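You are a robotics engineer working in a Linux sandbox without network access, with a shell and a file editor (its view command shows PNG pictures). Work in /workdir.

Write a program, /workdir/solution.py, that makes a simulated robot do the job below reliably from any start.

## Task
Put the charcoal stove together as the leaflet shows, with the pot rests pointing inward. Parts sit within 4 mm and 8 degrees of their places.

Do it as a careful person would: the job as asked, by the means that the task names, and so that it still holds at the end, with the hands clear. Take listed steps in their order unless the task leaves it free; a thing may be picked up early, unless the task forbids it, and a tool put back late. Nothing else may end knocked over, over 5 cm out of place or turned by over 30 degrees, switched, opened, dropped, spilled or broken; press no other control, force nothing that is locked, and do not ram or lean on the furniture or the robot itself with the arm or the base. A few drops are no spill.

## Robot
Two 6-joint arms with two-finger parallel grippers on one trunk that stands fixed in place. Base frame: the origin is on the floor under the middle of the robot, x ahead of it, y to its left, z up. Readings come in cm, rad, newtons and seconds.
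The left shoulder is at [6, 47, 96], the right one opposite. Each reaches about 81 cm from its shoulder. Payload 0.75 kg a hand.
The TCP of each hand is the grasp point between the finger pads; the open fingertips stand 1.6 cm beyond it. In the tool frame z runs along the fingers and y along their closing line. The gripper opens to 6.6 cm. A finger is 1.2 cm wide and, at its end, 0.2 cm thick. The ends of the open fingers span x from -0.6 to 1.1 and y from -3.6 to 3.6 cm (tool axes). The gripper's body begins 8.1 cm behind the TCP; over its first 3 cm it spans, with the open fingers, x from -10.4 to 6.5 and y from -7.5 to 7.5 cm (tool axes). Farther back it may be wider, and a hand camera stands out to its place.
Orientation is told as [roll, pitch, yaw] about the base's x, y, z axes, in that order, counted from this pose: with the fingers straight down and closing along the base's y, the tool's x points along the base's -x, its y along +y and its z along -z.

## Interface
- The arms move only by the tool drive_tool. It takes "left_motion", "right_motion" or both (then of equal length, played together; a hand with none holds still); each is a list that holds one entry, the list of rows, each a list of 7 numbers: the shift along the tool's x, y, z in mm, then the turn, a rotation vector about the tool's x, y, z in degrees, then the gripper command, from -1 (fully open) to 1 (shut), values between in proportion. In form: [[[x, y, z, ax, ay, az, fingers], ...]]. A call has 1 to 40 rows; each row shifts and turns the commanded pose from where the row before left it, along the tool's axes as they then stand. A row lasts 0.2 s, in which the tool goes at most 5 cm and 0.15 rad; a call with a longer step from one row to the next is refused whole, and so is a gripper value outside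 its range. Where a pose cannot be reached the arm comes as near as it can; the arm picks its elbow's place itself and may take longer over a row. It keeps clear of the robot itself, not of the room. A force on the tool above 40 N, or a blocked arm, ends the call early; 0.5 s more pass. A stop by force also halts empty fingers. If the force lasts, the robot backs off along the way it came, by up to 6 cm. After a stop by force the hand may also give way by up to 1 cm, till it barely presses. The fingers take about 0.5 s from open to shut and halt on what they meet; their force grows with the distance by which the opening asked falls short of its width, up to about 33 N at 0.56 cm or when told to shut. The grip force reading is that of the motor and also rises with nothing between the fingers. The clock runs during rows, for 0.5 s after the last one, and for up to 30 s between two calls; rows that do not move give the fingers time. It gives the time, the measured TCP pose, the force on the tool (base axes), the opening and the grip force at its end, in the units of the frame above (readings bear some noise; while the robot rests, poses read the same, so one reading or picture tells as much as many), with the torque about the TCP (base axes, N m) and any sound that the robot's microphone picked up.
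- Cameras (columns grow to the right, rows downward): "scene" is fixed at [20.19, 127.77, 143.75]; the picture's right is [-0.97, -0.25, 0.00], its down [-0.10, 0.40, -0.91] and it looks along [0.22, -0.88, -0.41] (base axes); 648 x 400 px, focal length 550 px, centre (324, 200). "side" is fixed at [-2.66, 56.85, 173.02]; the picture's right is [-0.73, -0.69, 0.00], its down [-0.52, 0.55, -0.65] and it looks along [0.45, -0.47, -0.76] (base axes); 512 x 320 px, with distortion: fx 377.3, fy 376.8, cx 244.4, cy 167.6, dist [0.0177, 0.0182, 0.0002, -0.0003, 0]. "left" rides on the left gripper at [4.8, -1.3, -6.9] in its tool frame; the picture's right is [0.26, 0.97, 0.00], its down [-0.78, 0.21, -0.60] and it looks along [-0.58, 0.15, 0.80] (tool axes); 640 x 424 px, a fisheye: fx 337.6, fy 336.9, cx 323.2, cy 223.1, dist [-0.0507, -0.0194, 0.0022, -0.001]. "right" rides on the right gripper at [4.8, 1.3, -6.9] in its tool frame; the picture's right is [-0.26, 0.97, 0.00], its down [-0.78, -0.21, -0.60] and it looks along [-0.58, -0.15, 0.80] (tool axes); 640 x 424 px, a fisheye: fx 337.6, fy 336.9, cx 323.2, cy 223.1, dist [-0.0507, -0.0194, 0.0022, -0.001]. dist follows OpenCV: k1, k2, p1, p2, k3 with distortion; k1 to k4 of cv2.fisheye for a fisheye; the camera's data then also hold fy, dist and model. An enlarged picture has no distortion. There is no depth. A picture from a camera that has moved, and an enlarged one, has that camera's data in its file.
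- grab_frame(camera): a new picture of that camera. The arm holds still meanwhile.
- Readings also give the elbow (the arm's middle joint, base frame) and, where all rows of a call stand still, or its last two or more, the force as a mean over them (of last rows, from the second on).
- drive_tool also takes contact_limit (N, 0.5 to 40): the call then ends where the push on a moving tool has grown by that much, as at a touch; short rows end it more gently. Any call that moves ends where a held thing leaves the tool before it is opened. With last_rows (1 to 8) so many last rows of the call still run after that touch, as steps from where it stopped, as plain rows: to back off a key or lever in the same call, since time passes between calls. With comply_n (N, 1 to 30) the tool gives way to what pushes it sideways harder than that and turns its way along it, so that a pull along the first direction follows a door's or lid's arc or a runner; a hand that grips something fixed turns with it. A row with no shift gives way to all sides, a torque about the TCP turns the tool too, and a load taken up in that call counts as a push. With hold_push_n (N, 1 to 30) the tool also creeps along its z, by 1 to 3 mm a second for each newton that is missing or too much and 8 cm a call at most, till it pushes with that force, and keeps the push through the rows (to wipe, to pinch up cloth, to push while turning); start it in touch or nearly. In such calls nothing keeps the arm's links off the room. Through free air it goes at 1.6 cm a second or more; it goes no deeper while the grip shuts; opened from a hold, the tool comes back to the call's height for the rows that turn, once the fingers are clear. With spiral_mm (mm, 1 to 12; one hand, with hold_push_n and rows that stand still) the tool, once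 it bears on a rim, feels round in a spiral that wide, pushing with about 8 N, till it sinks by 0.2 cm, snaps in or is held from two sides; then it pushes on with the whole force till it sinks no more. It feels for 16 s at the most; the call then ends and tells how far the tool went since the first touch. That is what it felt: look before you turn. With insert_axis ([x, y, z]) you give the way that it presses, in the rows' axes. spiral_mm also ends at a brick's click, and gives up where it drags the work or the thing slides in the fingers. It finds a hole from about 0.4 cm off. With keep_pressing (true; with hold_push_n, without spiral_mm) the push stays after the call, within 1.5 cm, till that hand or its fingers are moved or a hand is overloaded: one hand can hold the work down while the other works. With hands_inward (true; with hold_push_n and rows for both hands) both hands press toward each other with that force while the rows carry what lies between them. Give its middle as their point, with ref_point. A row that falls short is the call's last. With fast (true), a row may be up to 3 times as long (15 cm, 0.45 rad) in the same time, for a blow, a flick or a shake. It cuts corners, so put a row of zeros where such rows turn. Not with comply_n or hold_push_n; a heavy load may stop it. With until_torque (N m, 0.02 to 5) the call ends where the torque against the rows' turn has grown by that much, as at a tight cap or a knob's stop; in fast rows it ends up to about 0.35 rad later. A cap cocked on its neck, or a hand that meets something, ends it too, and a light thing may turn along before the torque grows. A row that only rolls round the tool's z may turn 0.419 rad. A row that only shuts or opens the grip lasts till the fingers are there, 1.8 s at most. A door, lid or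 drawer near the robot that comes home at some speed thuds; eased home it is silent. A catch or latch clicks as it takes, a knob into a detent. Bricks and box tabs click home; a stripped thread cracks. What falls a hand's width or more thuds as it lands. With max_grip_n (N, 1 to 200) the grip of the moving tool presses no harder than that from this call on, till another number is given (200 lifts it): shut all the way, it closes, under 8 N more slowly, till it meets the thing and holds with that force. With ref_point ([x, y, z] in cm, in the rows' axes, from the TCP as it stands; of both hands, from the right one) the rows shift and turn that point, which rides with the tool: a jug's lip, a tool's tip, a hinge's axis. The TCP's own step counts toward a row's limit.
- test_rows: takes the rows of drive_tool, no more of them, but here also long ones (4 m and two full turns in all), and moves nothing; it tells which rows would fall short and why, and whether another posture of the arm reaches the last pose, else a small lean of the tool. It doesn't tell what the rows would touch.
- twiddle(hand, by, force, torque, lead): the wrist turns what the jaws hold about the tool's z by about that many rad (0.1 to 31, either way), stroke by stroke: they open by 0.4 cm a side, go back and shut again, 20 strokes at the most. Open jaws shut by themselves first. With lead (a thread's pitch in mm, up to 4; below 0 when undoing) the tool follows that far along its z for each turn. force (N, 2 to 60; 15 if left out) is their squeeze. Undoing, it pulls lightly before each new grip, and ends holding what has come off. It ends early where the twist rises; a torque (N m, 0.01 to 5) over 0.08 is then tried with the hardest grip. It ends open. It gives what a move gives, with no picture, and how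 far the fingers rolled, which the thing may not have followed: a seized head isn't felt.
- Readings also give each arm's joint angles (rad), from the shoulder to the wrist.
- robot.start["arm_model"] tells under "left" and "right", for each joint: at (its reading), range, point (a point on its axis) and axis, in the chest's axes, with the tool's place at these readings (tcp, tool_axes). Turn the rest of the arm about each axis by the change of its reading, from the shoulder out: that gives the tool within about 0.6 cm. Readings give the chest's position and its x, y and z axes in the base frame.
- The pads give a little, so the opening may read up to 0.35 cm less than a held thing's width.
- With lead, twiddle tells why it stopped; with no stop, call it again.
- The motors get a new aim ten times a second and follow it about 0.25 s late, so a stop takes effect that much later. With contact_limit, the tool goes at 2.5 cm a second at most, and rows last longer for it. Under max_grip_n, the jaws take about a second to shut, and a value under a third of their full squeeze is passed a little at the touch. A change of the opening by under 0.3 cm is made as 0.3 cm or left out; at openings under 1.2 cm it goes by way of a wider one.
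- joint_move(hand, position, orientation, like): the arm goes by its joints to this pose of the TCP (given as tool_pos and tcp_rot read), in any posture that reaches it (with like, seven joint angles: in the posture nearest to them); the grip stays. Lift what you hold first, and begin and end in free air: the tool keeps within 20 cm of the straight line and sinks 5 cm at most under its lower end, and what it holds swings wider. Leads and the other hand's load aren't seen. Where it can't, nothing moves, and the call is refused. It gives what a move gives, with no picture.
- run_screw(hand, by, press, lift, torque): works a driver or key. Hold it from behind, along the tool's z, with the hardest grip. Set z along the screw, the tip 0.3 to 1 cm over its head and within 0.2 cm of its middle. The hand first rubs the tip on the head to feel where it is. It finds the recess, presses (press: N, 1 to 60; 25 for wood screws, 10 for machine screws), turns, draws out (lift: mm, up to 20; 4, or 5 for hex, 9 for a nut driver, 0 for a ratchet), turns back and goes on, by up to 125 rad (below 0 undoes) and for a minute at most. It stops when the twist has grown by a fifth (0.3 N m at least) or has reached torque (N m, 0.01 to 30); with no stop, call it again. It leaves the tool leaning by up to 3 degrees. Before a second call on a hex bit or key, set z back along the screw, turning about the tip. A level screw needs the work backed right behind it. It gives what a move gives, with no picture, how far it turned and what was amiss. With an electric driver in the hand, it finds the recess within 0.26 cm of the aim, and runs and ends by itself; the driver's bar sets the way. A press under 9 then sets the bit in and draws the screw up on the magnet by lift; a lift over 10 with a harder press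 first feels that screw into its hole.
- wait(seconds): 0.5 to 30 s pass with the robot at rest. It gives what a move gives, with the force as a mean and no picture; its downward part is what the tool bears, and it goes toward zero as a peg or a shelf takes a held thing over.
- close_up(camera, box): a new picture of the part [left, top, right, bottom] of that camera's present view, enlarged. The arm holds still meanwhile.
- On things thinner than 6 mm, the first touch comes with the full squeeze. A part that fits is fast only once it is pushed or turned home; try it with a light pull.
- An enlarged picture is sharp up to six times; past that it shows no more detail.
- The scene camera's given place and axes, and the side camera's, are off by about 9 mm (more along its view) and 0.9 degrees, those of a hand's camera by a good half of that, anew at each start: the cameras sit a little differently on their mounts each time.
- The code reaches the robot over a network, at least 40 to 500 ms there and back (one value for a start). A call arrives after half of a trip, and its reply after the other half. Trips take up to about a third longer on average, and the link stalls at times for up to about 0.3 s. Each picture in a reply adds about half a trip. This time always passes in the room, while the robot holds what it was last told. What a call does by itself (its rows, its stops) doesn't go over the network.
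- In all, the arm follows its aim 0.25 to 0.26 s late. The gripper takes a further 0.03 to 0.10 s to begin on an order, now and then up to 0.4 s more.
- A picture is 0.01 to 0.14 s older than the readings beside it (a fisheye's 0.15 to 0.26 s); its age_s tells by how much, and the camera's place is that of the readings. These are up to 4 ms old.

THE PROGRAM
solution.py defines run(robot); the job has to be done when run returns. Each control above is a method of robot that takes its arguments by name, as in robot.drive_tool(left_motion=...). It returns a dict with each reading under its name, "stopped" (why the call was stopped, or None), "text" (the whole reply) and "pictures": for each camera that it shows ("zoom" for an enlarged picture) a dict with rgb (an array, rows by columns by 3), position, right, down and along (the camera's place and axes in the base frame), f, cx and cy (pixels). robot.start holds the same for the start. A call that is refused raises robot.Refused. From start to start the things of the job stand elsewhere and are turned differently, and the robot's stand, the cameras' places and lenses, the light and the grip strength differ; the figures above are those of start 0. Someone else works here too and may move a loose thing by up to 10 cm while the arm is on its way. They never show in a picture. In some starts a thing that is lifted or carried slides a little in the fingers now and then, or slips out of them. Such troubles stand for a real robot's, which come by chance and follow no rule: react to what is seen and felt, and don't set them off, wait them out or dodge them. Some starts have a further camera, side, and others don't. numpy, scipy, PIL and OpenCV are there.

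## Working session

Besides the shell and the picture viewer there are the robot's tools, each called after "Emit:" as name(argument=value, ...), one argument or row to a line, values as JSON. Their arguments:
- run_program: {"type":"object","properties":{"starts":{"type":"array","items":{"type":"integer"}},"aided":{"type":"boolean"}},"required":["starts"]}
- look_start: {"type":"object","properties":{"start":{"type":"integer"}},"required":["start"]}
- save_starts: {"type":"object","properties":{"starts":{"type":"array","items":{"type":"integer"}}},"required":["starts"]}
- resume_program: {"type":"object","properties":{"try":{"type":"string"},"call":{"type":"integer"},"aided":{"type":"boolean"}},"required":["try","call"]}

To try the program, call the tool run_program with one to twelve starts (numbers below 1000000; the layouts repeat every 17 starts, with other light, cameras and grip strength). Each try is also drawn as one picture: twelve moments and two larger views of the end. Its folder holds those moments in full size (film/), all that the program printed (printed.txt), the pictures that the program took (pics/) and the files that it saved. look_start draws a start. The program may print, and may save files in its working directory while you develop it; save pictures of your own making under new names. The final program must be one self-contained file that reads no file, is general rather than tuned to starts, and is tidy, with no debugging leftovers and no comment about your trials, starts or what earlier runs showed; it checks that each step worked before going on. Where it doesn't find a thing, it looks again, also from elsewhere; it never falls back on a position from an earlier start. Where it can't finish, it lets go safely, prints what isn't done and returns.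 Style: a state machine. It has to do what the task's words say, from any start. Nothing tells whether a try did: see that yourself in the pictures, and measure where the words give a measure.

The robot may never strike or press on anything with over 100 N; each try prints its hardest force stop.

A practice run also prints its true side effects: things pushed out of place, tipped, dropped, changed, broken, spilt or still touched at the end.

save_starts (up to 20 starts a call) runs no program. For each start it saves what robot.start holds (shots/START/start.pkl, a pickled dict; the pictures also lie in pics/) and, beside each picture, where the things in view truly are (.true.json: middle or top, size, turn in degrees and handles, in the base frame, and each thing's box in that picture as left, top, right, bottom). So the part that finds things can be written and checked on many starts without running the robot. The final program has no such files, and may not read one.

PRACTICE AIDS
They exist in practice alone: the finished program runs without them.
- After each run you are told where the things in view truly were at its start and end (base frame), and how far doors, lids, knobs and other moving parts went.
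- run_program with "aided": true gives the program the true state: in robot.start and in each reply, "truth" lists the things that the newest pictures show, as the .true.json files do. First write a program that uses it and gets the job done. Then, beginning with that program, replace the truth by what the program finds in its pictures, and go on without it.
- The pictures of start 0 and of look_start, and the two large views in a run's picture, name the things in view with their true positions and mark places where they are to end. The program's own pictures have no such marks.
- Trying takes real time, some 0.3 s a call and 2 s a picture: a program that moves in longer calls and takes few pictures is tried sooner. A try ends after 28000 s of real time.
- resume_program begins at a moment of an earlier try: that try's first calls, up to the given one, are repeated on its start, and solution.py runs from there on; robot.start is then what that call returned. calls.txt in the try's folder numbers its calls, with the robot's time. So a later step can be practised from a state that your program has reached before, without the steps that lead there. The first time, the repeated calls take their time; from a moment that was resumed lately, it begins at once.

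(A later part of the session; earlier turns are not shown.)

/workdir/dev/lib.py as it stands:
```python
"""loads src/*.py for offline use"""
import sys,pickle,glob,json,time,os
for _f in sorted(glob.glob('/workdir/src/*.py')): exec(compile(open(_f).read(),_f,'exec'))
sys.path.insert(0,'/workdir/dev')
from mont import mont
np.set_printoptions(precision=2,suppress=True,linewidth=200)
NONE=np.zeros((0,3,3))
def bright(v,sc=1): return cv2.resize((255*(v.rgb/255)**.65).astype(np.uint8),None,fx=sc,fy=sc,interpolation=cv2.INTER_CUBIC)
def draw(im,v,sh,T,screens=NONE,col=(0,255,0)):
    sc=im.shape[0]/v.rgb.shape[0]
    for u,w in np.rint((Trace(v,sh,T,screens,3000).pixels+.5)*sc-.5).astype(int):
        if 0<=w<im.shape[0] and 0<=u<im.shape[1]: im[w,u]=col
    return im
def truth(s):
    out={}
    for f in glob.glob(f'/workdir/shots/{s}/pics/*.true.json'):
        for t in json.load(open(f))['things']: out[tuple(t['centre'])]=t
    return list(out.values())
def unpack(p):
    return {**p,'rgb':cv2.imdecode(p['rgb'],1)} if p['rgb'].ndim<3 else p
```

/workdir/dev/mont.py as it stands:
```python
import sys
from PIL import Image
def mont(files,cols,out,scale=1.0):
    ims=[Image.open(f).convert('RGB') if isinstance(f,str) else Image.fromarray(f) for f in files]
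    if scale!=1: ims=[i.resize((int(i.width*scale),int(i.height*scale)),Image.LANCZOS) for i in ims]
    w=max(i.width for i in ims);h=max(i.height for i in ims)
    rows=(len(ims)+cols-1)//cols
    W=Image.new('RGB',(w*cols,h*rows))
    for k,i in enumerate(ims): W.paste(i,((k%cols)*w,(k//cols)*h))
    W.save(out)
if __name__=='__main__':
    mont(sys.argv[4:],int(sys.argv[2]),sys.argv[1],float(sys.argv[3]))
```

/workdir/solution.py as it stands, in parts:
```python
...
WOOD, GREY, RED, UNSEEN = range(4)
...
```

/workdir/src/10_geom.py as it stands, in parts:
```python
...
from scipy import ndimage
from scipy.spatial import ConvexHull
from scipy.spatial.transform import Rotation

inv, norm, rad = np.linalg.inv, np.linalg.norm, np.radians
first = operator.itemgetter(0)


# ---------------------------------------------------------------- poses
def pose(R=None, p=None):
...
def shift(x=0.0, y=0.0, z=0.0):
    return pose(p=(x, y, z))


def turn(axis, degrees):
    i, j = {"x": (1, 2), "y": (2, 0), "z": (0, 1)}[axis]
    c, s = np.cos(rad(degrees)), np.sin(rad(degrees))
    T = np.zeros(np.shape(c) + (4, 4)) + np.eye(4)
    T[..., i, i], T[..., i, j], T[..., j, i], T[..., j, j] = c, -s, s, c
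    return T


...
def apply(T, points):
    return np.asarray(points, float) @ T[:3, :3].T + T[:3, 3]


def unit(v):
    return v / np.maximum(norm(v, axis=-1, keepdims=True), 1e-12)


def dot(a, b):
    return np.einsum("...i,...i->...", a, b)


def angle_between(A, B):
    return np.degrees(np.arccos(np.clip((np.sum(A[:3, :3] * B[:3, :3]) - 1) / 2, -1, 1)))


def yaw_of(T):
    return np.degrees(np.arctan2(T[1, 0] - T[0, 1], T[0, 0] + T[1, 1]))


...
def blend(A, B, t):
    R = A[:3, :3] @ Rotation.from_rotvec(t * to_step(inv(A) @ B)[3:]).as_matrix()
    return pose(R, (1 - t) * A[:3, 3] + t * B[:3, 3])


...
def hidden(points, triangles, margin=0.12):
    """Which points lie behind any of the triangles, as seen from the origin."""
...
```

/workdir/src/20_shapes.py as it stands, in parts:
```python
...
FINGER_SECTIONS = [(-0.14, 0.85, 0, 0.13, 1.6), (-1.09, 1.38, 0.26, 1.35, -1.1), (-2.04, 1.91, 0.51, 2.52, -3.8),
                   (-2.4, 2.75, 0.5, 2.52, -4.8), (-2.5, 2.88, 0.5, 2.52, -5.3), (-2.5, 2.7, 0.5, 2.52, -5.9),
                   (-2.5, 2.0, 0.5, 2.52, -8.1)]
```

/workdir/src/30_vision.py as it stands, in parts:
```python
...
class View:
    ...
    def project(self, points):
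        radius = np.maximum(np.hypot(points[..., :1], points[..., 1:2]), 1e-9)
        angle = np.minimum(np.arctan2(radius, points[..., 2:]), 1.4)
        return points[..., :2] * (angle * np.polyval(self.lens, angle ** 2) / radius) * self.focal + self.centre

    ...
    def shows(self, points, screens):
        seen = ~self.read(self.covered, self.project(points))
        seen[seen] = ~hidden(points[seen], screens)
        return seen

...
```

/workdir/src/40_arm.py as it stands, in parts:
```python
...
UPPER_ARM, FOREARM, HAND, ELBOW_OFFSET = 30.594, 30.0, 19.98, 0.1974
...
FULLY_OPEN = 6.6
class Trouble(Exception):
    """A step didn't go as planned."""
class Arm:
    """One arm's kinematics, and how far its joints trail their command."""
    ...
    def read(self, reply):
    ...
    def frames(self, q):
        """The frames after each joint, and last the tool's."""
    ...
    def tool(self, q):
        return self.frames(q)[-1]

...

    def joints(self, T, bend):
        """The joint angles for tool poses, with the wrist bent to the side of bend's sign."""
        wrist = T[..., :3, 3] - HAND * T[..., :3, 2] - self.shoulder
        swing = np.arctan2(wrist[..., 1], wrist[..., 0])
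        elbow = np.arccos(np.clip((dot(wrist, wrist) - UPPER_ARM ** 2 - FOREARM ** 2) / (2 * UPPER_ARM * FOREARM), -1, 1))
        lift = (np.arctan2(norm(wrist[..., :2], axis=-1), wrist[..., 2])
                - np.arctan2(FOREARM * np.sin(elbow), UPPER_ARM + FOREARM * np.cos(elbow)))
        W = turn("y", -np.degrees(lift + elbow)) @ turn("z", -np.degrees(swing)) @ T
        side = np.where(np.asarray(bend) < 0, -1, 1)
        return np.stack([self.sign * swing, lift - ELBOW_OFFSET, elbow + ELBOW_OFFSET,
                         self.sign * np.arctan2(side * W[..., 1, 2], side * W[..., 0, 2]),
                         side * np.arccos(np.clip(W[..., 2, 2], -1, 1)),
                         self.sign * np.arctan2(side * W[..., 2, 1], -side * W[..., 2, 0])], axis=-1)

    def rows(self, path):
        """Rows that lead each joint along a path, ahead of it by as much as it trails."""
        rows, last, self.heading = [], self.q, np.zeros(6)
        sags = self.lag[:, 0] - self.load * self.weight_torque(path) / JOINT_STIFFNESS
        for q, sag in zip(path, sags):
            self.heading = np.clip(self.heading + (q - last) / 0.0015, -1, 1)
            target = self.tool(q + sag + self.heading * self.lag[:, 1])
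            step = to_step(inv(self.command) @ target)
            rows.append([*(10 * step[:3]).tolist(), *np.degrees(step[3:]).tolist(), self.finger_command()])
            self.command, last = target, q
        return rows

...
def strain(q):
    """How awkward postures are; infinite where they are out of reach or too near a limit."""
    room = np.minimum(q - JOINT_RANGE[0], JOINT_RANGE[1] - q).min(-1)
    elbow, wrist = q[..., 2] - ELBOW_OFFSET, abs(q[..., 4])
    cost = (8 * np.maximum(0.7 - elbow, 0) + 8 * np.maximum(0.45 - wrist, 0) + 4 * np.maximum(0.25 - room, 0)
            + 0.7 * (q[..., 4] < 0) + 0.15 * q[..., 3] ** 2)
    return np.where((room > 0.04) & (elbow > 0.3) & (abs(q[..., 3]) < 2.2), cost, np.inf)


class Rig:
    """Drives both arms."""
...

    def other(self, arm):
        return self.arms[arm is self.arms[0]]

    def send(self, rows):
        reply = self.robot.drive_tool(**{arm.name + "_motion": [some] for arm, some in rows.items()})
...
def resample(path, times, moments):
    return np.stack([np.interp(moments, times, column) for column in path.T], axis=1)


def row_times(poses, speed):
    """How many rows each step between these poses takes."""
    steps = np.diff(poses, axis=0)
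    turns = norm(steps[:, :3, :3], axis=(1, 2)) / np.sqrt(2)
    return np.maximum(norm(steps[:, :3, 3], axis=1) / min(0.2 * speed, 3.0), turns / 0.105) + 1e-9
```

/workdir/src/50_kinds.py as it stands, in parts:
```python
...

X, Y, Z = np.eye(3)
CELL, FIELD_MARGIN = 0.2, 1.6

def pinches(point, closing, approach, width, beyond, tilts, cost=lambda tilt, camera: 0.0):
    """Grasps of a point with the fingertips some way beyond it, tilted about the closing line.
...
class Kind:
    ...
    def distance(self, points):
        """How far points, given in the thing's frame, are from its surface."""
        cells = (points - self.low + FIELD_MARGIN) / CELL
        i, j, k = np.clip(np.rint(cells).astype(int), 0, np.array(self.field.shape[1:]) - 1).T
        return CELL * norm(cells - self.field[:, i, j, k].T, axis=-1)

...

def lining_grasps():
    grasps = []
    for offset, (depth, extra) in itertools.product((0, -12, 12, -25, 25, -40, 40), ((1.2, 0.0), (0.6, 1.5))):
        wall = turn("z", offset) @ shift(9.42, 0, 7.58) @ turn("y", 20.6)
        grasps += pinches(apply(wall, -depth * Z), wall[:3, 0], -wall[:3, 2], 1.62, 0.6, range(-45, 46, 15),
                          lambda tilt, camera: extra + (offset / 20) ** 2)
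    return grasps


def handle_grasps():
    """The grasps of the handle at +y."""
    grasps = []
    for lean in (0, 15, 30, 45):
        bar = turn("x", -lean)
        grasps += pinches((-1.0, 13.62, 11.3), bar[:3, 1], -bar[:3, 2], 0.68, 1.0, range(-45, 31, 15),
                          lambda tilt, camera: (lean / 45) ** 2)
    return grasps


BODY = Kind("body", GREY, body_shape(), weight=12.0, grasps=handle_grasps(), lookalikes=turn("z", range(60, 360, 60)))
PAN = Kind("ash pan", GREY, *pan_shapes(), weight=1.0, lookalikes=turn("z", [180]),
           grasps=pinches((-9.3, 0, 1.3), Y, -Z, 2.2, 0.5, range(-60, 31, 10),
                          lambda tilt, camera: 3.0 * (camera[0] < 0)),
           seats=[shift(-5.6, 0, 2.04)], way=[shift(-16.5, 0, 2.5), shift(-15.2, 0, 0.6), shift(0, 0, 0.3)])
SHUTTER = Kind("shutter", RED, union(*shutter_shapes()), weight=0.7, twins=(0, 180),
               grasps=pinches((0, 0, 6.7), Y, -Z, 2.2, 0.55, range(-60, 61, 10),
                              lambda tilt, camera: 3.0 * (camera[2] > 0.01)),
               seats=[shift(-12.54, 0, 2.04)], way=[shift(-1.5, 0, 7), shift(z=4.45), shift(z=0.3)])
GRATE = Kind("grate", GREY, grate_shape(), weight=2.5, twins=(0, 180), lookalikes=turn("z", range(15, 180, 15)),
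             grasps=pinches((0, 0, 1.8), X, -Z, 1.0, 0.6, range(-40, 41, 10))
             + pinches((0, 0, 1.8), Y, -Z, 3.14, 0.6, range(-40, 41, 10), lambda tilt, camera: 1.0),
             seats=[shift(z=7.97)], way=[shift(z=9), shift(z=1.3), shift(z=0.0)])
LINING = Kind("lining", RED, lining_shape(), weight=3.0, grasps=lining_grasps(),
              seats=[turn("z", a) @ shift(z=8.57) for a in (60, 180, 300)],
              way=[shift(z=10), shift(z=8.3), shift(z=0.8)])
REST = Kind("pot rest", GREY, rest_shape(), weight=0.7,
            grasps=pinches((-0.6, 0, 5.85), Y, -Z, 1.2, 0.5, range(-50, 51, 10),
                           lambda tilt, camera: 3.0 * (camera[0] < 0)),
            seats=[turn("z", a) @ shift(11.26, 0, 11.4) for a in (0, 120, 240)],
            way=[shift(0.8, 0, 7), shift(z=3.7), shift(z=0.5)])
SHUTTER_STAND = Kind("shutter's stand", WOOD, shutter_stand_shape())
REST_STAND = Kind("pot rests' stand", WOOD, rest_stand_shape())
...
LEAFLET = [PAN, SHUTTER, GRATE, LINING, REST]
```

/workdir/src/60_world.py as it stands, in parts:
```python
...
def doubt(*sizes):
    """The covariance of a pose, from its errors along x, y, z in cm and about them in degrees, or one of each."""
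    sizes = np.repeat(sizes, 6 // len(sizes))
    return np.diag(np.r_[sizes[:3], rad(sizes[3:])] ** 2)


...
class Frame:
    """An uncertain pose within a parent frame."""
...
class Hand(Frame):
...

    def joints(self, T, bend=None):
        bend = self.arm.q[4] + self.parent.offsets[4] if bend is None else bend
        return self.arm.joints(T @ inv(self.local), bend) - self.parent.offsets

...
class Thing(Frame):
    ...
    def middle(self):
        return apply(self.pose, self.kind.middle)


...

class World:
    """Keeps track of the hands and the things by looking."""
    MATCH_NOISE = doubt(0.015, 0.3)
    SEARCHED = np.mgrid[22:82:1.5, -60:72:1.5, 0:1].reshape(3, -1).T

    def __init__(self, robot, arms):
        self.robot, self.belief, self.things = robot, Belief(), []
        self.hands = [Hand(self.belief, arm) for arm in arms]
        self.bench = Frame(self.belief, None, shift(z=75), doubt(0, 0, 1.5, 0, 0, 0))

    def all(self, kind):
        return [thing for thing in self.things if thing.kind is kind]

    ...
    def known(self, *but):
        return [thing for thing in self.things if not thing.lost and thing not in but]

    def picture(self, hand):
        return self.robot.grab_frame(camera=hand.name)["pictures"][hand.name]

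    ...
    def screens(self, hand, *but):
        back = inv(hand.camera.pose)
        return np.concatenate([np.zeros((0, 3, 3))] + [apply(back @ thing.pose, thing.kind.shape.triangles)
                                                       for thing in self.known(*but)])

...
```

```bash
cd /workdir; python3 - <<'E'
p='src/40_arm.py';s=open(p).read()
a=s.index('    def joints(self, T, bend):');b=s.index('    def rows(self, path):')
s=s[:a]+'''    def joints(self, T):
        """The joint angles for tool poses."""
        x, y, z = np.moveaxis(T[..., :3, :3], -1, 0)
        wrist = T[..., :3, 3] - HAND * z - self.shoulder
        elbow = np.arccos(np.clip((dot(wrist, wrist) - UPPER_ARM ** 2 - FOREARM ** 2) / (2 * UPPER_ARM * FOREARM), -1, 1))
        lift = (np.arctan2(norm(wrist[..., :2], axis=-1), wrist[..., 2])
                - np.arctan2(FOREARM * np.sin(elbow), UPPER_ARM + FOREARM * np.cos(elbow)))
        out, slant = unit(wrist * (1, 1, 0)), (lift + elbow)[..., None]
        along, under = out * np.sin(slant) + Z * np.cos(slant), out * np.cos(slant) - Z * np.sin(slant)
        return np.stack([self.sign * np.arctan2(out[..., 1], out[..., 0]), lift - ELBOW_OFFSET, elbow + ELBOW_OFFSET,
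                         self.sign * np.arctan2(dot(np.cross(Z, out), z), dot(under, z)),
                         np.arccos(np.clip(dot(along, z), -1, 1)),
                         self.sign * np.arctan2(dot(along, y), -dot(along, x))], axis=-1)

    def raised(self, q, height):
        """The posture with the tool that much higher, drawn toward the shoulder as far as the reach asks."""
        T = shift(z=height) @ self.tool(q)
        wrist = T[:3, 3] - HAND * T[:3, 2] - self.shoulder
        excess = norm(wrist[:2]) - np.sqrt(max(59 ** 2 - wrist[2] ** 2, 100))
        return self.joints(shift(*-max(excess, 0) * unit(wrist[:2])) @ T)

'''+s[b:]
s=s.replace('''elbow, wrist = q[..., 2] - ELBOW_OFFSET, abs(q[..., 4])''','''elbow, wrist = q[..., 2] - ELBOW_OFFSET, q[..., 4]''')
s=s.replace('''            + 0.7 * (q[..., 4] < 0) + 0.15 * q[..., 3] ** 2)''','''            + 0.15 * q[..., 3] ** 2)''')
s=s.replace('(elbow > 0.3) & (abs','(elbow > 0.3) & (wrist > 0.15) & (abs')
open(p,'w').write(s)
p='src/60_world.py';s=open(p).read()
s=s.replace('''    def joints(self, T, bend=None):
        bend = self.arm.q[4] + self.parent.offsets[4] if bend is None else bend
        return self.arm.joints(T @ inv(self.local), bend) - self.parent.offsets''','''    def joints(self, T):
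        return self.arm.joints(T @ inv(self.local)) - self.parent.offsets''')
s=s.replace('''        self.bench = Frame(self.belief, None, shift(z=75), doubt(0, 0, 1.5, 0, 0, 0))
''','''        self.bench = Frame(self.belief, None, shift(z=75), doubt(0, 0, 1.5, 0, 0, 0))
        self.fence, self.off_bench = np.array([[1.0, 0, -62]]), self.SEARCHED
''')
s=s.replace('''    def picture(self, hand):''','''    def held(self, hand):
        return next((thing for thing in self.known() if thing.parent is hand), None)

    def chart(self, views):
        """Notes where the bench is bare, and draws a fence round the robot and the things."""
        spots, votes = apply(self.bench.pose, self.SEARCHED), 0
        for hand, q, view in views:
            back = inv(hand.tool(q) @ hand.camera.local)
            shown = view.shows(apply(back, spots), apply(back @ hand.camera.pose, self.screens(hand)))
            votes += shown * np.where(view.read(view.colours, view.project(apply(back, spots))) == WOOD, 1, -1)
        things = np.concatenate([apply(thing.pose, thing.kind.points) for thing in self.known()])[:, :2]
        self.off_bench = self.SEARCHED[(votes <= 0) & (KDTree(things).query(spots[:, :2])[0] > 2.5)]
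        self.fence = ConvexHull(np.r_[things, [hand.arm.shoulder[:2] for hand in self.hands]]).equations

    def headroom(self, points):
        """How high points are over the bench, the robot's deck and whatever may stand beyond the fence."""
        beyond = (points[..., :2] @ self.fence[:, :2].T + self.fence[:, 2]).max(-1)
        floor = self.bench.local[2, 3] + np.clip(1.5 * (beyond - 3), 0, 26)
        return np.minimum(points[..., 2] - floor, (points[..., ::2] - DECK_EDGE).max(-1))

    def picture(self, hand):''')
s=s.replace('''class World:''','''DECK_EDGE = (20, 83)  # x and z of the front edge of the deck that the arms stand on


class World:''')
open(p,'w').write(s)
p='src/10_geom.py';s=open(p).read()
s=s.replace('import ConvexHull\n','import ConvexHull, KDTree\n').replace('first = operator.itemgetter(0)\n','first = operator.itemgetter(0)\nX, Y, Z = np.eye(3)\n')
open(p,'w').write(s)
p='src/50_kinds.py';s=open(p).read()
s=s.replace('X, Y, Z = np.eye(3)\n','')
open(p,'w').write(s)
E
ls runs/007_start3/pics | head -30; ls runs/009_start3/film runs/008_start4/film
```

```text
000_left.json
000_left.png
000_right.json
000_right.png
000_scene.json
000_scene.png
000_side.json
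000_side.png
004_zoom.json
004_zoom.png
005_zoom.json
005_zoom.png
010_right.json
010_right.png
011_zoom.json
011_zoom.png
012_zoom.json
012_zoom.png
015_right.json
015_right.png
016_zoom.json
016_zoom.png
017_zoom.json
017_zoom.png
020_right.json
020_right.png
021_zoom.json
021_zoom.png
022_zoom.json
022_zoom.png
runs/008_start4/film:
00_0s.png
01_17s.png
02_36s.png
03_53s.png
04_76s.png
05_95s.png
06_106s.png
07_128s.png
08_151s.png
09_184s.png
10_228s.png
11_265s.png

runs/009_start3/film:
00_0s.png
01_12s.png
02_31s.png
03_43s.png
04_62s.png
05_74s.png
06_93s.png
07_106s.png
08_127s.png
09_144s.png
10_173s.png
11_192s.png
```

```bash
cd /workdir; cat >> src/20_shapes.py <<'E'


@functools.cache
def hand_balls(opening):
    """Balls that fill out the hand: the middle of each in the tool's frame, and its radius."""
    sections, balls = np.array(FINGER_SECTIONS[::-1]), []
    for z in (1.5, 0.9, 0.1, -0.9, -2.1, -3.6, -5.2, -7):
        x0, x1, y0, y1 = (np.interp(z, sections[:, 4], sections[:, k]) for k in range(4))
        r = (y1 - y0) / 2
        balls += [(x, side * (opening / 2 + y0 + r), z, 1.2 * r) for x in (x0 + r, x1 - r) for side in (1, -1)]
    rail = [(x, y, -9.7, 2.1) for x in (-1.4, 1.4) for y in (-6, -3, 0, 3, 6)]
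    cameras = [(x, y, z, r) for x, z, r in ((4.9, -8.4, 2.0), (-5, -12, 2.6), (-8.2, -12.2, 2.8)) for y in (-1.3, 1.3)]
    return np.array(balls + rail + cameras + [(0, 0, -14, 4), (0, 0, -20, 4.5)])
E
cd dev; cat > v2.py <<'E'
from lib import *
ims=[]
for s in (0,1,3,4,6,7):
    st=pickle.load(open(f'/workdir/shots/{s}/start.pkl','rb'))
    for cam in ('scene','side'):
        if cam not in st['pictures']: continue
        p=st['pictures'][cam];C=inv(pose(np.c_[p['right'],p['down'],p['along']],p['position']))
        a=Arm('left',st);B=hand_balls(6.6);P=apply(C@a.read_pose,B[:,:3]);uv=P[:,:2]/P[:,2:]*p['f']+(p['cx'],p['cy'])
        c=uv.mean(0).astype(int)
        if not(40<c[0]<p['rgb'].shape[1]-40 and 50<c[1]<p['rgb'].shape[0]): continue
        k=P[:,2].mean()/p['f']*13
        im=cv2.warpAffine((255*(p['rgb']/255)**.6).astype(np.uint8),np.array([[k,0,220-k*c[0]],[0,k,260-k*c[1]]]),(440,440),flags=cv2.INTER_CUBIC)
        for (u,v),z,r in zip(uv,P[:,2],B[:,3]): cv2.circle(im,(int(220+k*(u-c[0])),int(260+k*(v-c[1]))),int(k*r*p['f']/z),(0,255,0),1)
        ims.append(im)
mont(ims[:8],4,'/workdir/pics/a.png')
E
timeout 100 python3 v2.py
```

```text
(no output)
```

View /workdir/pics/a.png

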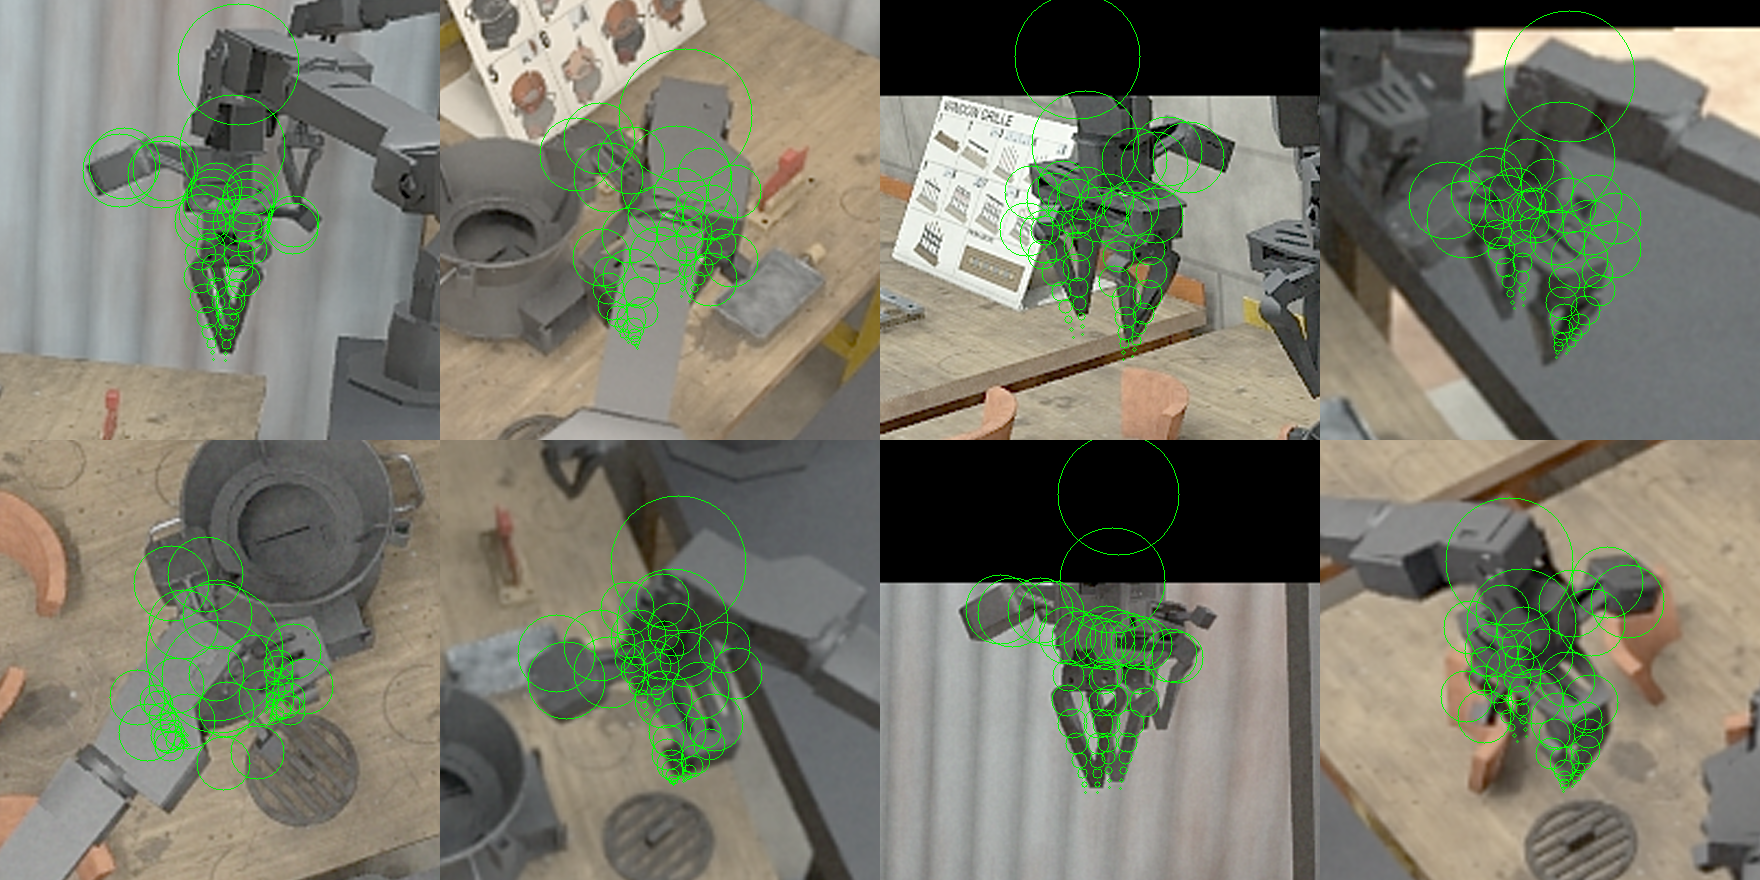

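```bash
cd /workdir; cat > src/70_plan.py <<'E'


# ---------------------------------------------------------------- planning

STAND_OFF = shift(z=-5.5)  # where the open hand waits before a grasp and after it
LIFT = shift(z=4)
LEAST_PLAY = 1.1  # how much wider than a thing the fingers open at least
REGRASP_COST = 7.0


def ball_middles(poses, balls):
    return balls[..., :3] @ poses[..., :3, :3].swapaxes(-1, -2) + poses[..., None, :3, 3]


def gaps(poses, balls, obstacles, headroom=None):
    """How far each ball is from the nearest obstacle at each of the poses; an obstacle is a kind and its pose."""
    middles = ball_middles(poses, balls)
    room = headroom(middles) if headroom else np.full(middles.shape[:-1], 99.0)
    for kind, T in obstacles:
        near = norm(middles - apply(T, kind.middle), axis=-1) < kind.radius + balls[..., 3] + 3
        room[near] = np.minimum(room[near], kind.distance(apply(inv(T), middles[near])))
    return room - balls[..., 3]


def crowding(tools, balls, obstacles, headroom=None):
    room = (gaps(tools, balls, obstacles, headroom) / (0.6 + 0.5 * np.minimum(balls[..., 3], 2))).min(-1)
    return np.where(room > 0.05, 8 * np.maximum(1 - room, 0) ** 2, np.inf)


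def open_balls(widths):
    return np.array([hand_balls(round(width + LEAST_PLAY, 1)) for width in widths])


def tools_along(ways, grasps):
    """For each way of a thing and each grasp, the tool's poses on it, and last the one where it stands off."""
    tools = ways[:, None] @ grasps[:, None]
    return np.concatenate([tools, tools[:, :, -1:] @ STAND_OFF], axis=2)


def reach_cost(hand, tools):
    q = hand.joints(tools)
    return np.where(np.ptp(q, axis=-2).max(-1) < 1.5, strain(q).max(-1), np.inf)


def placed(things):
    return [(thing.kind, thing.pose) for thing in things]


def footprint(obstacles):
    return np.concatenate([np.zeros((0, 3))] + [apply(T, kind.points) for kind, T in obstacles])[:, :2]


def way_down(T):
    return np.stack([LIFT @ T, T], axis=-3)


@dataclasses.dataclass
class Plan:
    """Which hand takes a thing how, and by which way it puts it down; seat is None for a place on the bench."""
    cost: float
    thing: Thing
    hand: Hand
    grasp: np.ndarray
    width: float
    way: np.ndarray
    seat: object


class Planner:
    def __init__(self, world):
        self.world = world

    def effort(self, hand, ways, grasps, widths, obstacles):
        """The cost of leading a thing along each way by each grasp."""
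        tools = tools_along(ways, grasps)
        cost = reach_cost(hand, tools)
        way, grasp = np.nonzero(np.isfinite(cost))
        cost[way, grasp] += crowding(tools[way, grasp], open_balls(widths)[grasp, None], obstacles,
                                     self.world.headroom).max(-1)
        return cost

    def bench_places(self, thing, keep_clear):
        """Free places on the bench for a thing, and a cost of each that falls with the room around it."""
        kind, world = thing.kind, self.world
        spots = world.SEARCHED[(world.SEARCHED[:, 0] < 62) & (KDTree(world.off_bench).query(world.SEARCHED)[0] > 5)]
        random = np.random.default_rng(0)
        poses = turn("z", random.uniform(0, 360, 3000)) @ random.choice(kind.lies, 3000)
        poses[:, :3, 3] += apply(world.bench.pose, random.choice(spots, 3000))
        taken = KDTree(np.r_[footprint(placed(world.known(thing)) + keep_clear), world.off_bench[:, :2]])
        room = taken.query(ball_middles(poses, kind.points[::6])[..., :2], distance_upper_bound=8)[0].min(1)
        free = np.nonzero(room > 3.5)[0][:400]
        return poses[free], 2 * np.maximum(1 - room[free] / 8, 0)

    def plan(self, thing, keep_clear, park=False, avoid=()):
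        """The cheapest next carry that brings a thing toward a free seat, or with park out of the way.

        Where one grasp doesn't serve at both ends, the thing is set down on the bench and taken anew.
        """
        kind, world, hands = thing.kind, self.world, self.world.hands
        obstacles, holder = placed(world.known(thing)), thing.parent if thing.parent in hands else None
        grasps, widths, costs = kind.grasps, kind.widths, kind.grasp_costs.copy()
        for grasp in avoid:
            costs += 3 * (norm(grasps - grasp, axis=(1, 2)) < 0.1)
        if holder:
            grasps, widths = np.r_[grasps, [inv(thing.local)]], np.r_[widths, holder.arm.opening]
            costs = np.r_[costs, np.inf]
            start = np.full((2, len(grasps)), np.inf)
            start[hands.index(holder), -1] = 0

        def efforts(ways):
            return np.stack([self.effort(hand, ways, grasps, widths, obstacles) for hand in hands], axis=1)

        if not holder:
            start = efforts(np.array([[self.way_out(thing), thing.pose]]))[0] + costs
        seats = [(seat, twin) for seat in world.free_seats(kind) for twin in kind.twins]
        ways = np.array([world.body.pose @ kind.seats[seat] @ kind.way @ twin for seat, twin in seats])
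        ends = efforts(ways)
        totals = start + ends + (np.inf if park else 0)
        if totals.min() > start.min() + ends.min() + REGRASP_COST or np.isinf(totals.min()):
            places, place_costs = self.bench_places(thing, keep_clear)
            stops = np.concatenate([np.stack([reach_cost(hand, tools_along(some, grasps)) for hand in hands], axis=1)
                                    for some in np.array_split(way_down(places), 8)])
            unchecked, direct = np.ones(len(places), bool), totals
            for _ in range(len(places) + 1):
                onward, used = ends.min(0), []
                for _ in range(3):
                    rest = np.minimum((stops + costs + onward).min((1, 2)), 30 if park else np.inf)
                    via = stops + (rest + place_costs + REGRASP_COST)[:, None, None]
                    onward = np.minimum(onward, via.min(0, initial=np.inf))
                    used.append(rest.argmin())
                totals = np.r_[direct, start + via]
                used = [place for place in used + [(start + via).min((1, 2)).argmin()] if unchecked[place]]
                if not used:
                    break
                stops[used], unchecked[used] = efforts(way_down(places[used])), False
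        if np.isinf(totals.min()):
            return None
        end, hand, grasp = np.unravel_index(totals.argmin(), totals.shape)
        way, seat = ((inv(world.body.pose) @ ways[end], seats[end][0]) if end < len(seats)
                     else (way_down(inv(world.bench.pose) @ places[end - len(seats)]), None))
        return Plan(totals.min(), thing, hands[hand], grasps[grasp], widths[grasp], way, seat)

    def way_out(self, thing):
        """The pose at which a thing is free of what it lies on or in."""
        kind, body = thing.kind, self.world.body.pose
        for seat in kind.seats:
            entry, end = (apply(body @ seat @ T, kind.middle) for T in kind.way[1:])
            along = unit(entry - end)
            depth = (entry - thing.middle) @ along
            if 0.3 < depth < norm(entry - end) + 2 and norm(entry - thing.middle - depth * along) < 3:
                return shift(*(depth + 0.8) * along + 0.3 * Z) @ thing.pose
        return LIFT @ thing.pose

    def route(self, hand, goal):
        """Postures by which a hand, with what it holds, gets to a goal clear of everything."""
        arm, held = hand.arm, self.world.held(hand)
        balls, found = hand_balls(round(arm.opening, 1)), []
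        if held:
            balls = np.r_[balls, np.pad(apply(held.local, held.kind.points[::3]), ((0, 0), (0, 1)))]
        heights = [hand.tool(q)[2, 3] for q in (arm.q, goal)]
        for level in (None, *(max(heights) + np.array([0, 3, 6, 10, 14, 18, 23]))):
            vias = [] if level is None else [arm.raised(q, level - z) for q, z in zip((arm.q, goal), heights)]
            corners = np.array([arm.q, *vias, goal])
            tools = hand.tool(resample(corners, np.linspace(0, 1, len(corners)), np.linspace(0, 1, 30 * len(corners))))
            room = gaps(tools, balls, placed(self.world.known(held)), self.world.headroom)
            middles = ball_middles(tools, balls)
            wanted = np.minimum(3, np.min([room[k] + 0.3 * norm(middles - middles[k], axis=-1) for k in (0, -1)], 0))
            lack = (1 - (room + 0.3) / (np.maximum(wanted, 0) + 0.3)).clip(0)[room < wanted - 0.05].max(initial=0)
            found.append((row_times(tools, 20).sum() + 150 * lack ** 2, lack, corners[1:]))
        _, lack, corners = min(found, key=first)
        if lack > 0.8:
            raise Trouble("no free way for the %s hand" % hand.name)
        return corners

    def viewpoint(self, hands, point, distance, but, avoid=()):
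        """A hand and a posture in which its camera has a good sight of a point, away from some places of it."""
        world, found = self.world, []
        turns = np.array([turn("z", azimuth) @ turn("y", 180 - tilt) @ turn("z", azimuth + roll)
                          for tilt in (0, 20, 40) for azimuth in range(0, 360 if tilt else 1, 45)
                          for roll in range(0, 360, 30)])
        for hand in hands:
            eye, other = hand.camera.local[:3, 3], world.other(hand)
            tools = shift(*point) @ turns @ shift(*-eye - distance * unit(np.array([-0.3, -0.05 * eye[1], 1])))
            q = hand.joints(tools)
            eyes = tools[:, :3, :3] @ eye + tools[:, :3, 3]
            room = gaps(tools, hand_balls(FULLY_OPEN), placed(world.known()), world.headroom).min(1)
            apart = norm(arm_points(hand, q)[:, :, None] - arm_points(other, other.arm.q), axis=-1).min((1, 2))
            cost = (strain(q) + 0.5 * abs(q - hand.arm.q).max(1) + 12 * (unit(eyes - point)[:, 2] - 0.88) ** 2
                    + np.where((room > 4) & (apart > 19), 0, np.inf)
                    + sum(5 * np.maximum(1 - norm(eyes - place, axis=1) / 15, 0) for place in avoid))
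            for k in np.argsort(cost)[:25]:
                back = inv(tools[k] @ hand.camera.local)
                screens = apply(back @ hand.camera.pose, world.screens(hand, *but))
                unseen = hidden(apply(back, point + 3 * np.array([X, Y, -X, -Y, 0 * Z])), screens).mean()
                found.append((cost[k] + 6 * unseen, hand, q[k]))
        cost, hand, q = min(found, key=first)
        if np.isinf(cost):
            raise Trouble("no place to look from")
        return hand, q


def arm_points(hand, q):
    """Points along the forearm and the hand."""
    elbow, wrist, tip = (hand.arm.frames(q)[k][..., :3, 3] for k in (2, 3, 6))
    return np.stack([elbow, (elbow + wrist) / 2, wrist, (wrist + tip) / 2, tip], axis=-2)
E
python3 - <<'E'
p='/workdir/src/60_world.py';s=open(p).read()
s=s.replace('''    def held(self, hand):''','''    def other(self, hand):
        return self.hands[hand is self.hands[0]]

    def free_seats(self, kind):
        return sorted(set(range(len(kind.seats))) - {thing.seat for thing in self.all(kind)})

    def held(self, hand):''')
open(p,'w').write(s)
p='/workdir/src/40_arm.py';s=open(p).read()
s=s.replace('''    def other(self, arm):
        return self.arms[arm is self.arms[0]]

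''','')
open(p,'w').write(s)
p='/workdir/src/10_geom.py';s=open(p).read()
open(p,'w').write('import dataclasses\n'+s)
E
```

```text
(no output)
```

```bash
cd /workdir; cat > src/75_station.py <<'E'


# ---------------------------------------------------------------- where the body should stand

MIRROR = np.diag([1.0, -1, 1, 1])


@functools.cache
def seat_tools(kind, seat):
    """The tool's ways to a seat that pass the parts fitted before, in the body's frame, and the cost of each."""
    fitted = [(BODY, np.eye(4))] + [(other, T) for other in LEAFLET[:LEAFLET.index(kind) + 1] for T in other.seats
                                    if T is not kind.seats[seat]]
    tools = tools_along(kind.seats[seat] @ kind.way @ kind.twins[:, None], kind.grasps)
    cost = kind.grasp_costs + crowding(tools, open_balls(kind.widths)[:, None], fitted).max(-1)
    return tools[cost < cost.min() + 5], cost[cost < cost.min() + 5]


def work_cost(world, stations, kinds):
    """How hard it is to fill the free seats of these kinds with the body at each of the stations."""
    total = np.zeros(len(stations))
    for kind in kinds:
        for seat, thing in zip(world.free_seats(kind), world.loose(kind)):
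            tools, cost = seat_tools(kind, seat)
            nearer = min(world.hands, key=lambda hand: norm(hand.arm.shoulder - thing.middle))
            total += np.min([(reach_cost(hand, stations[:, None, None] @ tools) + cost).min(1)
                             + 0.3 * REGRASP_COST * (hand is not nearer) for hand in world.hands], axis=0).clip(0, 40)
    return total


def handle_holds(planner, way):
    """The cost of carrying the body along a way, and each hand's grasp of a handle."""
    world, total, holds = planner.world, 0.0, {}
    for hand in world.hands:
        grasps = BODY.grasps if world.body.pose[1, 1] * hand.arm.sign < 0 else MIRROR @ BODY.grasps @ MIRROR
        cost = planner.effort(hand, way[None, ::-1], grasps, BODY.widths, [])[0] + BODY.grasp_costs
        cost += crowding(way[0] @ grasps, open_balls(BODY.widths), placed(world.known()))
        total, holds[hand] = total + cost.min(), grasps[cost.argmin()]
    return total, holds


def way_to_station(planner, kinds):
    """The body's way to where the seats of these kinds are in good reach, or None if it may as well stay."""
    world, here = planner.world, planner.world.body.pose
    spots = np.mgrid[35:60:2.5, -15:16:3.75, 0:1].reshape(3, -1).T
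    spots = apply(world.bench.pose, spots[KDTree(world.off_bench).query(spots)[0] > 12])
    stations = np.array([here] + [shift(*spot) @ turn("z", yaw_of(here) + yaw)
                                  for spot in spots for yaw in (0, -10, 10, -22, 22)])
    cost = np.concatenate([work_cost(world, some, kinds) for some in np.array_split(stations, 10)])
    cost[1:] += [3 + 0.2 * norm((T - here)[:3, 3]) + 0.03 * angle_between(T, here) for T in stations[1:]]
    found = [(cost[0], None)]
    for k in np.argsort(cost)[:60]:
        way = np.array([blend(here, stations[k], t) for t in np.linspace(0, 1, 5)])
        blocking = in_the_way(world, [(BODY, T) for T in way])
        if all(thing.kind in LEAFLET for thing in blocking):
            found.append((cost[k] + 4 * len(blocking) + 0.1 * handle_holds(planner, way)[0], way))
    return min(found, key=first)[1]


def in_the_way(world, swept):
    """The things on the bench that these shapes would come too near."""
    tree = KDTree(footprint(swept))
    return [thing for thing in world.known(world.body)
            if thing.parent is not world.body and tree.query(footprint(placed([thing])))[0].min() < 1.8]
E
python3 - <<'E'
p='/workdir/src/60_world.py';s=open(p).read()
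s=s.replace('''    def free_seats(self, kind):''','''    def loose(self, kind):
        return [thing for thing in self.all(kind) if thing.seat is None]

    def free_seats(self, kind):''')
open(p,'w').write(s)
p='/workdir/src/50_kinds.py';s=open(p).read()
a=s.index('def lining_grasps');b=s.index('def handle_grasps')
s=s[:a]+'''def lining_grasps():
    grasps = []
    for offset in (0, -12, 12, -25, 25, -40, 40):
        wall = turn("z", offset) @ shift(9.42, 0, 7.58) @ turn("y", 20.6)
        grasps += pinches(apply(wall, -0.9 * Z), wall[:3, 0], -wall[:3, 2], 1.62, 0.6, range(-60, 61, 15),
                          lambda tilt, camera: (offset / 20) ** 2)
    return grasps


'''+s[b:]
open(p,'w').write(s)
E
cat > dev/p_plan.py <<'E'
import os;os.environ['OPENBLAS_NUM_THREADS']='1'
from lib import *
def true_world(s):
    class R: start=pickle.load(open(f'/workdir/shots/{s}/start.pkl','rb'))
    rig=Rig(R);W=World(R,rig.arms);W.bench.local=shift(z=74)
    def add(k,T): W.things.append(Thing(W.belief,k,W.bench,T,doubt(.1,.1)))
    tr=truth(s)
    for t in tr:
        n=t['name'];P=shift(*t['centre'][:2]);y=t.get('yaw',t.get('turn',t.get('yaw_deg',0)))
        if n=='stove body': add(BODY,P@shift(.5))
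        if n=='clay lining': add(LINING,P@turn('z',y)@shift(-6.8))
        if n=='cast grate': add(GRATE,P@turn('z',y+90))
        if n=='ash pan': add(PAN,P@turn('z',y+90))
        if n=='air shutter': add(SHUTTER,P@shift(z=1.2));add(SHUTTER_STAND,P)
        if n=='pot rest': add(REST,P@shift(2.6,0,1.17))
    add(REST_STAND,shift(*np.mean([x.local[:2,3] for x in W.all(REST)],0)))
    S=W.SEARCHED;W.off_bench=S[(S[:,0]<W.body.pose[0,3]-29)|(S[:,0]>70)]
    W.fence=ConvexHull(np.r_[footprint(placed(W.known())),[h.arm.shoulder[:2] for h in W.hands]]).equations
    return W
if __name__=='__main__':
  for s in map(int,sys.argv[1:]):
    W=true_world(s);P=Planner(W);out=[];t=time.time()
    def do(p):
        x=p.thing;out.append(f"{x.kind.name[-5:-2]}{p.hand.name[0].upper()}{'' if p.seat is not None else '*'}{p.cost:.0f}")
        if p.seat is None: x.local=p.way[-1]
        else: x.parent,x.local,x.seat=W.body,x.kind.seats[p.seat],p.seat
    way=way_to_station(P,[GRATE,LINING,REST]);sw=[(BODY,T) for T in way];co=[(PAN,W.body.pose@PAN.seats[0]@T) for T in PAN.way]
    for k in LEAFLET:
        kc=(co if k is PAN else [])+(sw if k in(PAN,SHUTTER,GRATE) else [])
        if k in(PAN,GRATE):
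            for x in in_the_way(W,co if k is PAN else sw):
                if x.kind is not PAN: do(P.plan(x,kc,True))
        if k is GRATE: W.body.local=shift(z=-74)@way[-1];kc=[];out.append('B(%.0f,%.0f,%.0f)'%(*way[-1][:2,3],yaw_of(way[-1])))
        for _ in range(9):
            ps=[p for p in(P.plan(x,kc) for x in W.loose(k)) if p]
            if not ps: break
            do(min(ps,key=lambda p:p.cost))
        if W.loose(k): out.append('FAIL'+str([(x.middle.round()[:2],round(yaw_of(x.pose))) for x in W.loose(k)]))
    print(s,*out,'%.0fs'%(time.time()-t),flush=True)
E
cd dev; python3 -c "
from lib import *
print(truth(0)[0])"; timeout 280 python3 p_plan.py 0 8
```

```text
{'name': 'ash pan', 'centre': [33.1, -22.0, 75.2], 'size': [7.7, 17.2, 2.4], 'yaw': -1.0, 'tilt': 0, 'foot_top_z': [74.0, 76.4], 'box': [8, 20, 122, 138]}
0 h pR1 uttR1 graL*39 B(42,0,0) graL1 iniL1 iniL1 FAIL[(array([69., 44.]), -84)]  reR1  reR4  reR6 3s
8 graL*19 h pR10 uttR1 B(38,-4,0) graL8 iniL1 iniL*9 iniL1 iniL*25 iniL*28 iniL*24 iniL*28 iniL*24 iniL*28 FAIL[(array([40., 45.]), 21)]  reR0  reR1  reR2 9s
```

```bash
cd /workdir/dev; cat > p_st.py <<'E'
from p_plan import *
W=true_world(0)
for k in (PAN,SHUTTER,GRATE,LINING,REST): print(k.name,[(len(seat_tools(k,s)[1]),seat_tools(k,s)[1].min().round(1)) for s in range(len(k.seats))])
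def row(T): return ' | '.join(k.name[-5:-2]+' '+' '.join('/'.join('%.0f'%min(99,(reach_cost(h,T@seat_tools(k,s)[0])+seat_tools(k,s)[1]).min()) for h in W.hands) for s in range(len(k.seats))) for k in (GRATE,LINING,REST))
for x in (36,39,42,45,48):
    for yaws in ((0,),(-25,-12,12,25),range(-60,61,10)):
        C=[(y,a) for y in range(-15,16,3) for a in yaws];S=np.array([shift(x,y,74)@turn('z',a) for y,a in C]);c=work_cost(W,S,[GRATE,LINING,REST]);i=c.argmin()
        print(x,C[i],'%.0f'%c[i],row(S[i]))
E
timeout 280 python3 p_st.py
```

```text
ash pan [(10, np.float64(0.2))]
shutter [(24, np.float64(0.2))]
grate [(46, np.float64(0.0))]
lining [(100, np.float64(0.9)), (102, np.float64(0.9)), (98, np.float64(0.9))]
pot rest [(22, np.float64(0.0)), (22, np.float64(0.0)), (22, np.float64(0.0))]
36 (-6, 0) 6 gra 0/0 | ini 7/1 1/1 1/99 |  re 0/99 0/0 0/99
36 (-3, 12) 7 gra 0/0 | ini 6/1 1/1 1/99 |  re 1/3 1/0 0/2
36 (-6, 0) 6 gra 0/0 | ini 7/1 1/1 1/99 |  re 0/99 0/0 0/99
39 (-3, 0) 7 gra 0/0 | ini 99/1 1/1 1/99 |  re 1/4 1/0 0/99
39 (-6, -12) 8 gra 0/1 | ini 99/2 1/1 1/99 |  re 0/99 0/0 0/99
39 (-3, 0) 7 gra 0/0 | ini 99/1 1/1 1/99 |  re 1/4 1/0 0/99
42 (-6, 0) 10 gra 0/1 | ini 9/2 1/2 1/99 |  re 1/99 1/0 0/99
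42 (-6, 12) 10 gra 0/1 | ini 6/1 1/2 1/99 |  re 1/99 1/0 0/99
42 (-3, -10) 10 gra 0/1 | ini 99/2 1/1 1/99 |  re 1/99 1/0 0/99
45 (15, 0) 12 gra 99/0 | ini 99/1 4/1 4/5 |  re 99/0 99/0 0/0
45 (15, -12) 11 gra 99/0 | ini 99/1 4/1 3/4 |  re 99/0 99/0 0/0
45 (15, -20) 11 gra 99/0 | ini 99/2 4/1 3/4 |  re 99/0 99/0 0/0
48 (15, 0) 13 gra 99/0 | ini 99/1 4/1 4/6 |  re 99/1 99/0 1/0
48 (12, -25) 12 gra 99/0 | ini 99/2 4/1 3/4 |  re 99/1 99/0 0/1
48 (15, -20) 12 gra 99/0 | ini 99/2 5/1 4/4 |  re 99/1 99/0 1/0
```

```bash
cd /workdir/dev; cat > p_st.py <<'E'
from p_plan import *
W=true_world(0)
def costs(S): return np.array([(reach_cost(W.hands[k is LINING],S[:,None,None]@seat_tools(k,s)[0])+seat_tools(k,s)[1]).min(1) for k in (LINING,REST) for s in range(3)]).T.clip(0,40)
for x in (34,36,38,40,42,44):
    for yaws in (range(-28,29,7),range(-70,-29,8),range(30,71,8)):
        C=[(y,a) for y in range(-10,13,2) for a in yaws];S=np.array([shift(x,y,74)@turn('z',a) for y,a in C]);c=costs(S);i=c.sum(1).argmin()
        print(x,C[i],c[i].round(1))
for s in range(17):
    W=true_world(s);print(s,W.body.pose[:2,3],[(x.kind.name[:1],*x.middle[:2].round().astype(int).tolist(),round(yaw_of(x.pose))) for x in W.things if x.kind in(LINING,GRATE,PAN)])
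E
timeout 280 python3 p_st.py | tr -d "',"
```

```text
34 (-4 28) [0.9 2.2 5.5 0.5 0.1 0. ]
34 (0 -46) [2.7 0.9 3.6 0.6 0.8 0. ]
34 (0 46) [0.9 2.3 3.8 0.8 0.2 0. ]
36 (-4 28) [0.9 2.2 6.4 0.5 0.2 0. ]
36 (-4 -46) [3.  0.9 4.4 0.  0.5 0. ]
36 (-2 70) [0.9 3.9 3.3 0.8 0.  0.1]
38 (-2 -28) [2.5 0.9 5.7 1.5 0.8 0. ]
38 (-2 -54) [3.9 0.9 3.7 0.2 1.  0. ]
38 (-6 70) [0.9 4.4 3.8 0.5 0.  0. ]
40 (-4 -28) [2.9 0.9 7.  1.2 0.8 0. ]
40 (-6 -54) [4.3 0.9 4.4 0.  0.8 0. ]
40 (-4 62) [0.9 3.9 4.4 1.1 0.  0.1]
42 (-4 -28) [3.  0.9 7.4 1.8 1.1 0. ]
42 (-4 -62) [4.4 0.9 3.7 0.2 1.4 0. ]
42 (-8 62) [0.9 4.4 4.6 0.8 0.  0. ]
44 (-4 -28) [3.2 0.9 8.  2.9 1.5 0. ]
44 (-8 -62) [5.7 0.9 4.4 0.1 0.9 0. ]
44 (-6 54) [0.9 3.9 5.6 1.5 0.  0.1]
0 [59.  0.] [(a 33 -24 89) (g 37 14 174) (l 54 24 79) (l 69 44 -84) (l 42 40 31)]
1 [54.  0.] [(a 35 -9 -93) (g 32 17 -10) (l 52 23 -96) (l 55 42 -18) (l 37 50 -50)]
2 [59. -5.] [(a 35 -27 13) (g 38 13 41) (l 64 14 -88) (l 61 34 72) (l 38 36 -1)]
3 [54. -5.] [(a 37 -25 2) (g 31 1 -64) (l 62 21 -65) (l 47 32 -176) (l 32 27 -33)]
4 [54.  0.] [(a 37 -22 -15) (g 35 22 -93) (l 61 23 -67) (l 55 39 134) (l 35 40 -20)]
5 [54. -5.] [(a 38 -25 -1) (g 32 -4 88) (l 45 21 85) (l 55 36 169) (l 38 38 43)]
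6 [54.  5.] [(a 36 -18 17) (g 31 4 -133) (l 56 31 -86) (l 57 48 34) (l 35 39 -167)]
7 [54.  0.] [(a 32 -21 11) (g 33 7 -7) (l 52 21 -103) (l 50 46 138) (l 31 26 -4)]
8 [54.  0.] [(a 63 -29 86) (g 30 5 174) (l 67 22 -110) (l 63 38 -65) (l 36 30 90)]
9 [54.  0.] [(a 32 -12 -92) (g 34 22 9) (l 60 24 103) (l 62 39 -96) (l 37 46 158)]
10 [54.  5.] [(a 32 -17 5) (g 30 4 -8) (l 60 32 -68) (l 46 50 87) (l 39 35 -5)]
11 [59.  5.] [(a 40 -8 88) (g 36 25 14) (l 63 28 94) (l 53 49 -8) (l 35 47 160)]
12 [54.  0.] [(a 33 -11 -101) (g 32 21 94) (l 55 19 -90) (l 65 37 71) (l 45 45 -93)]
13 [54.  0.] [(a 34 -23 9) (g 39 25 -9) (l 57 26 97) (l 51 42 142) (l 31 43 27)]
14 [54.  0.] [(a 63 -36 92) (g 31 7 -15) (l 66 24 100) (l 54 40 51) (l 33 37 -115)]
15 [64. -5.] [(a 40 -30 -83) (g 41 -8 21) (l 63 18 -68) (l 59 36 -143) (l 42 20 19)]
16 [59.  5.] [(a 39 -11 96) (g 36 14 -128) (l 68 27 -92) (l 60 38 -84) (l 47 56 22)]
```

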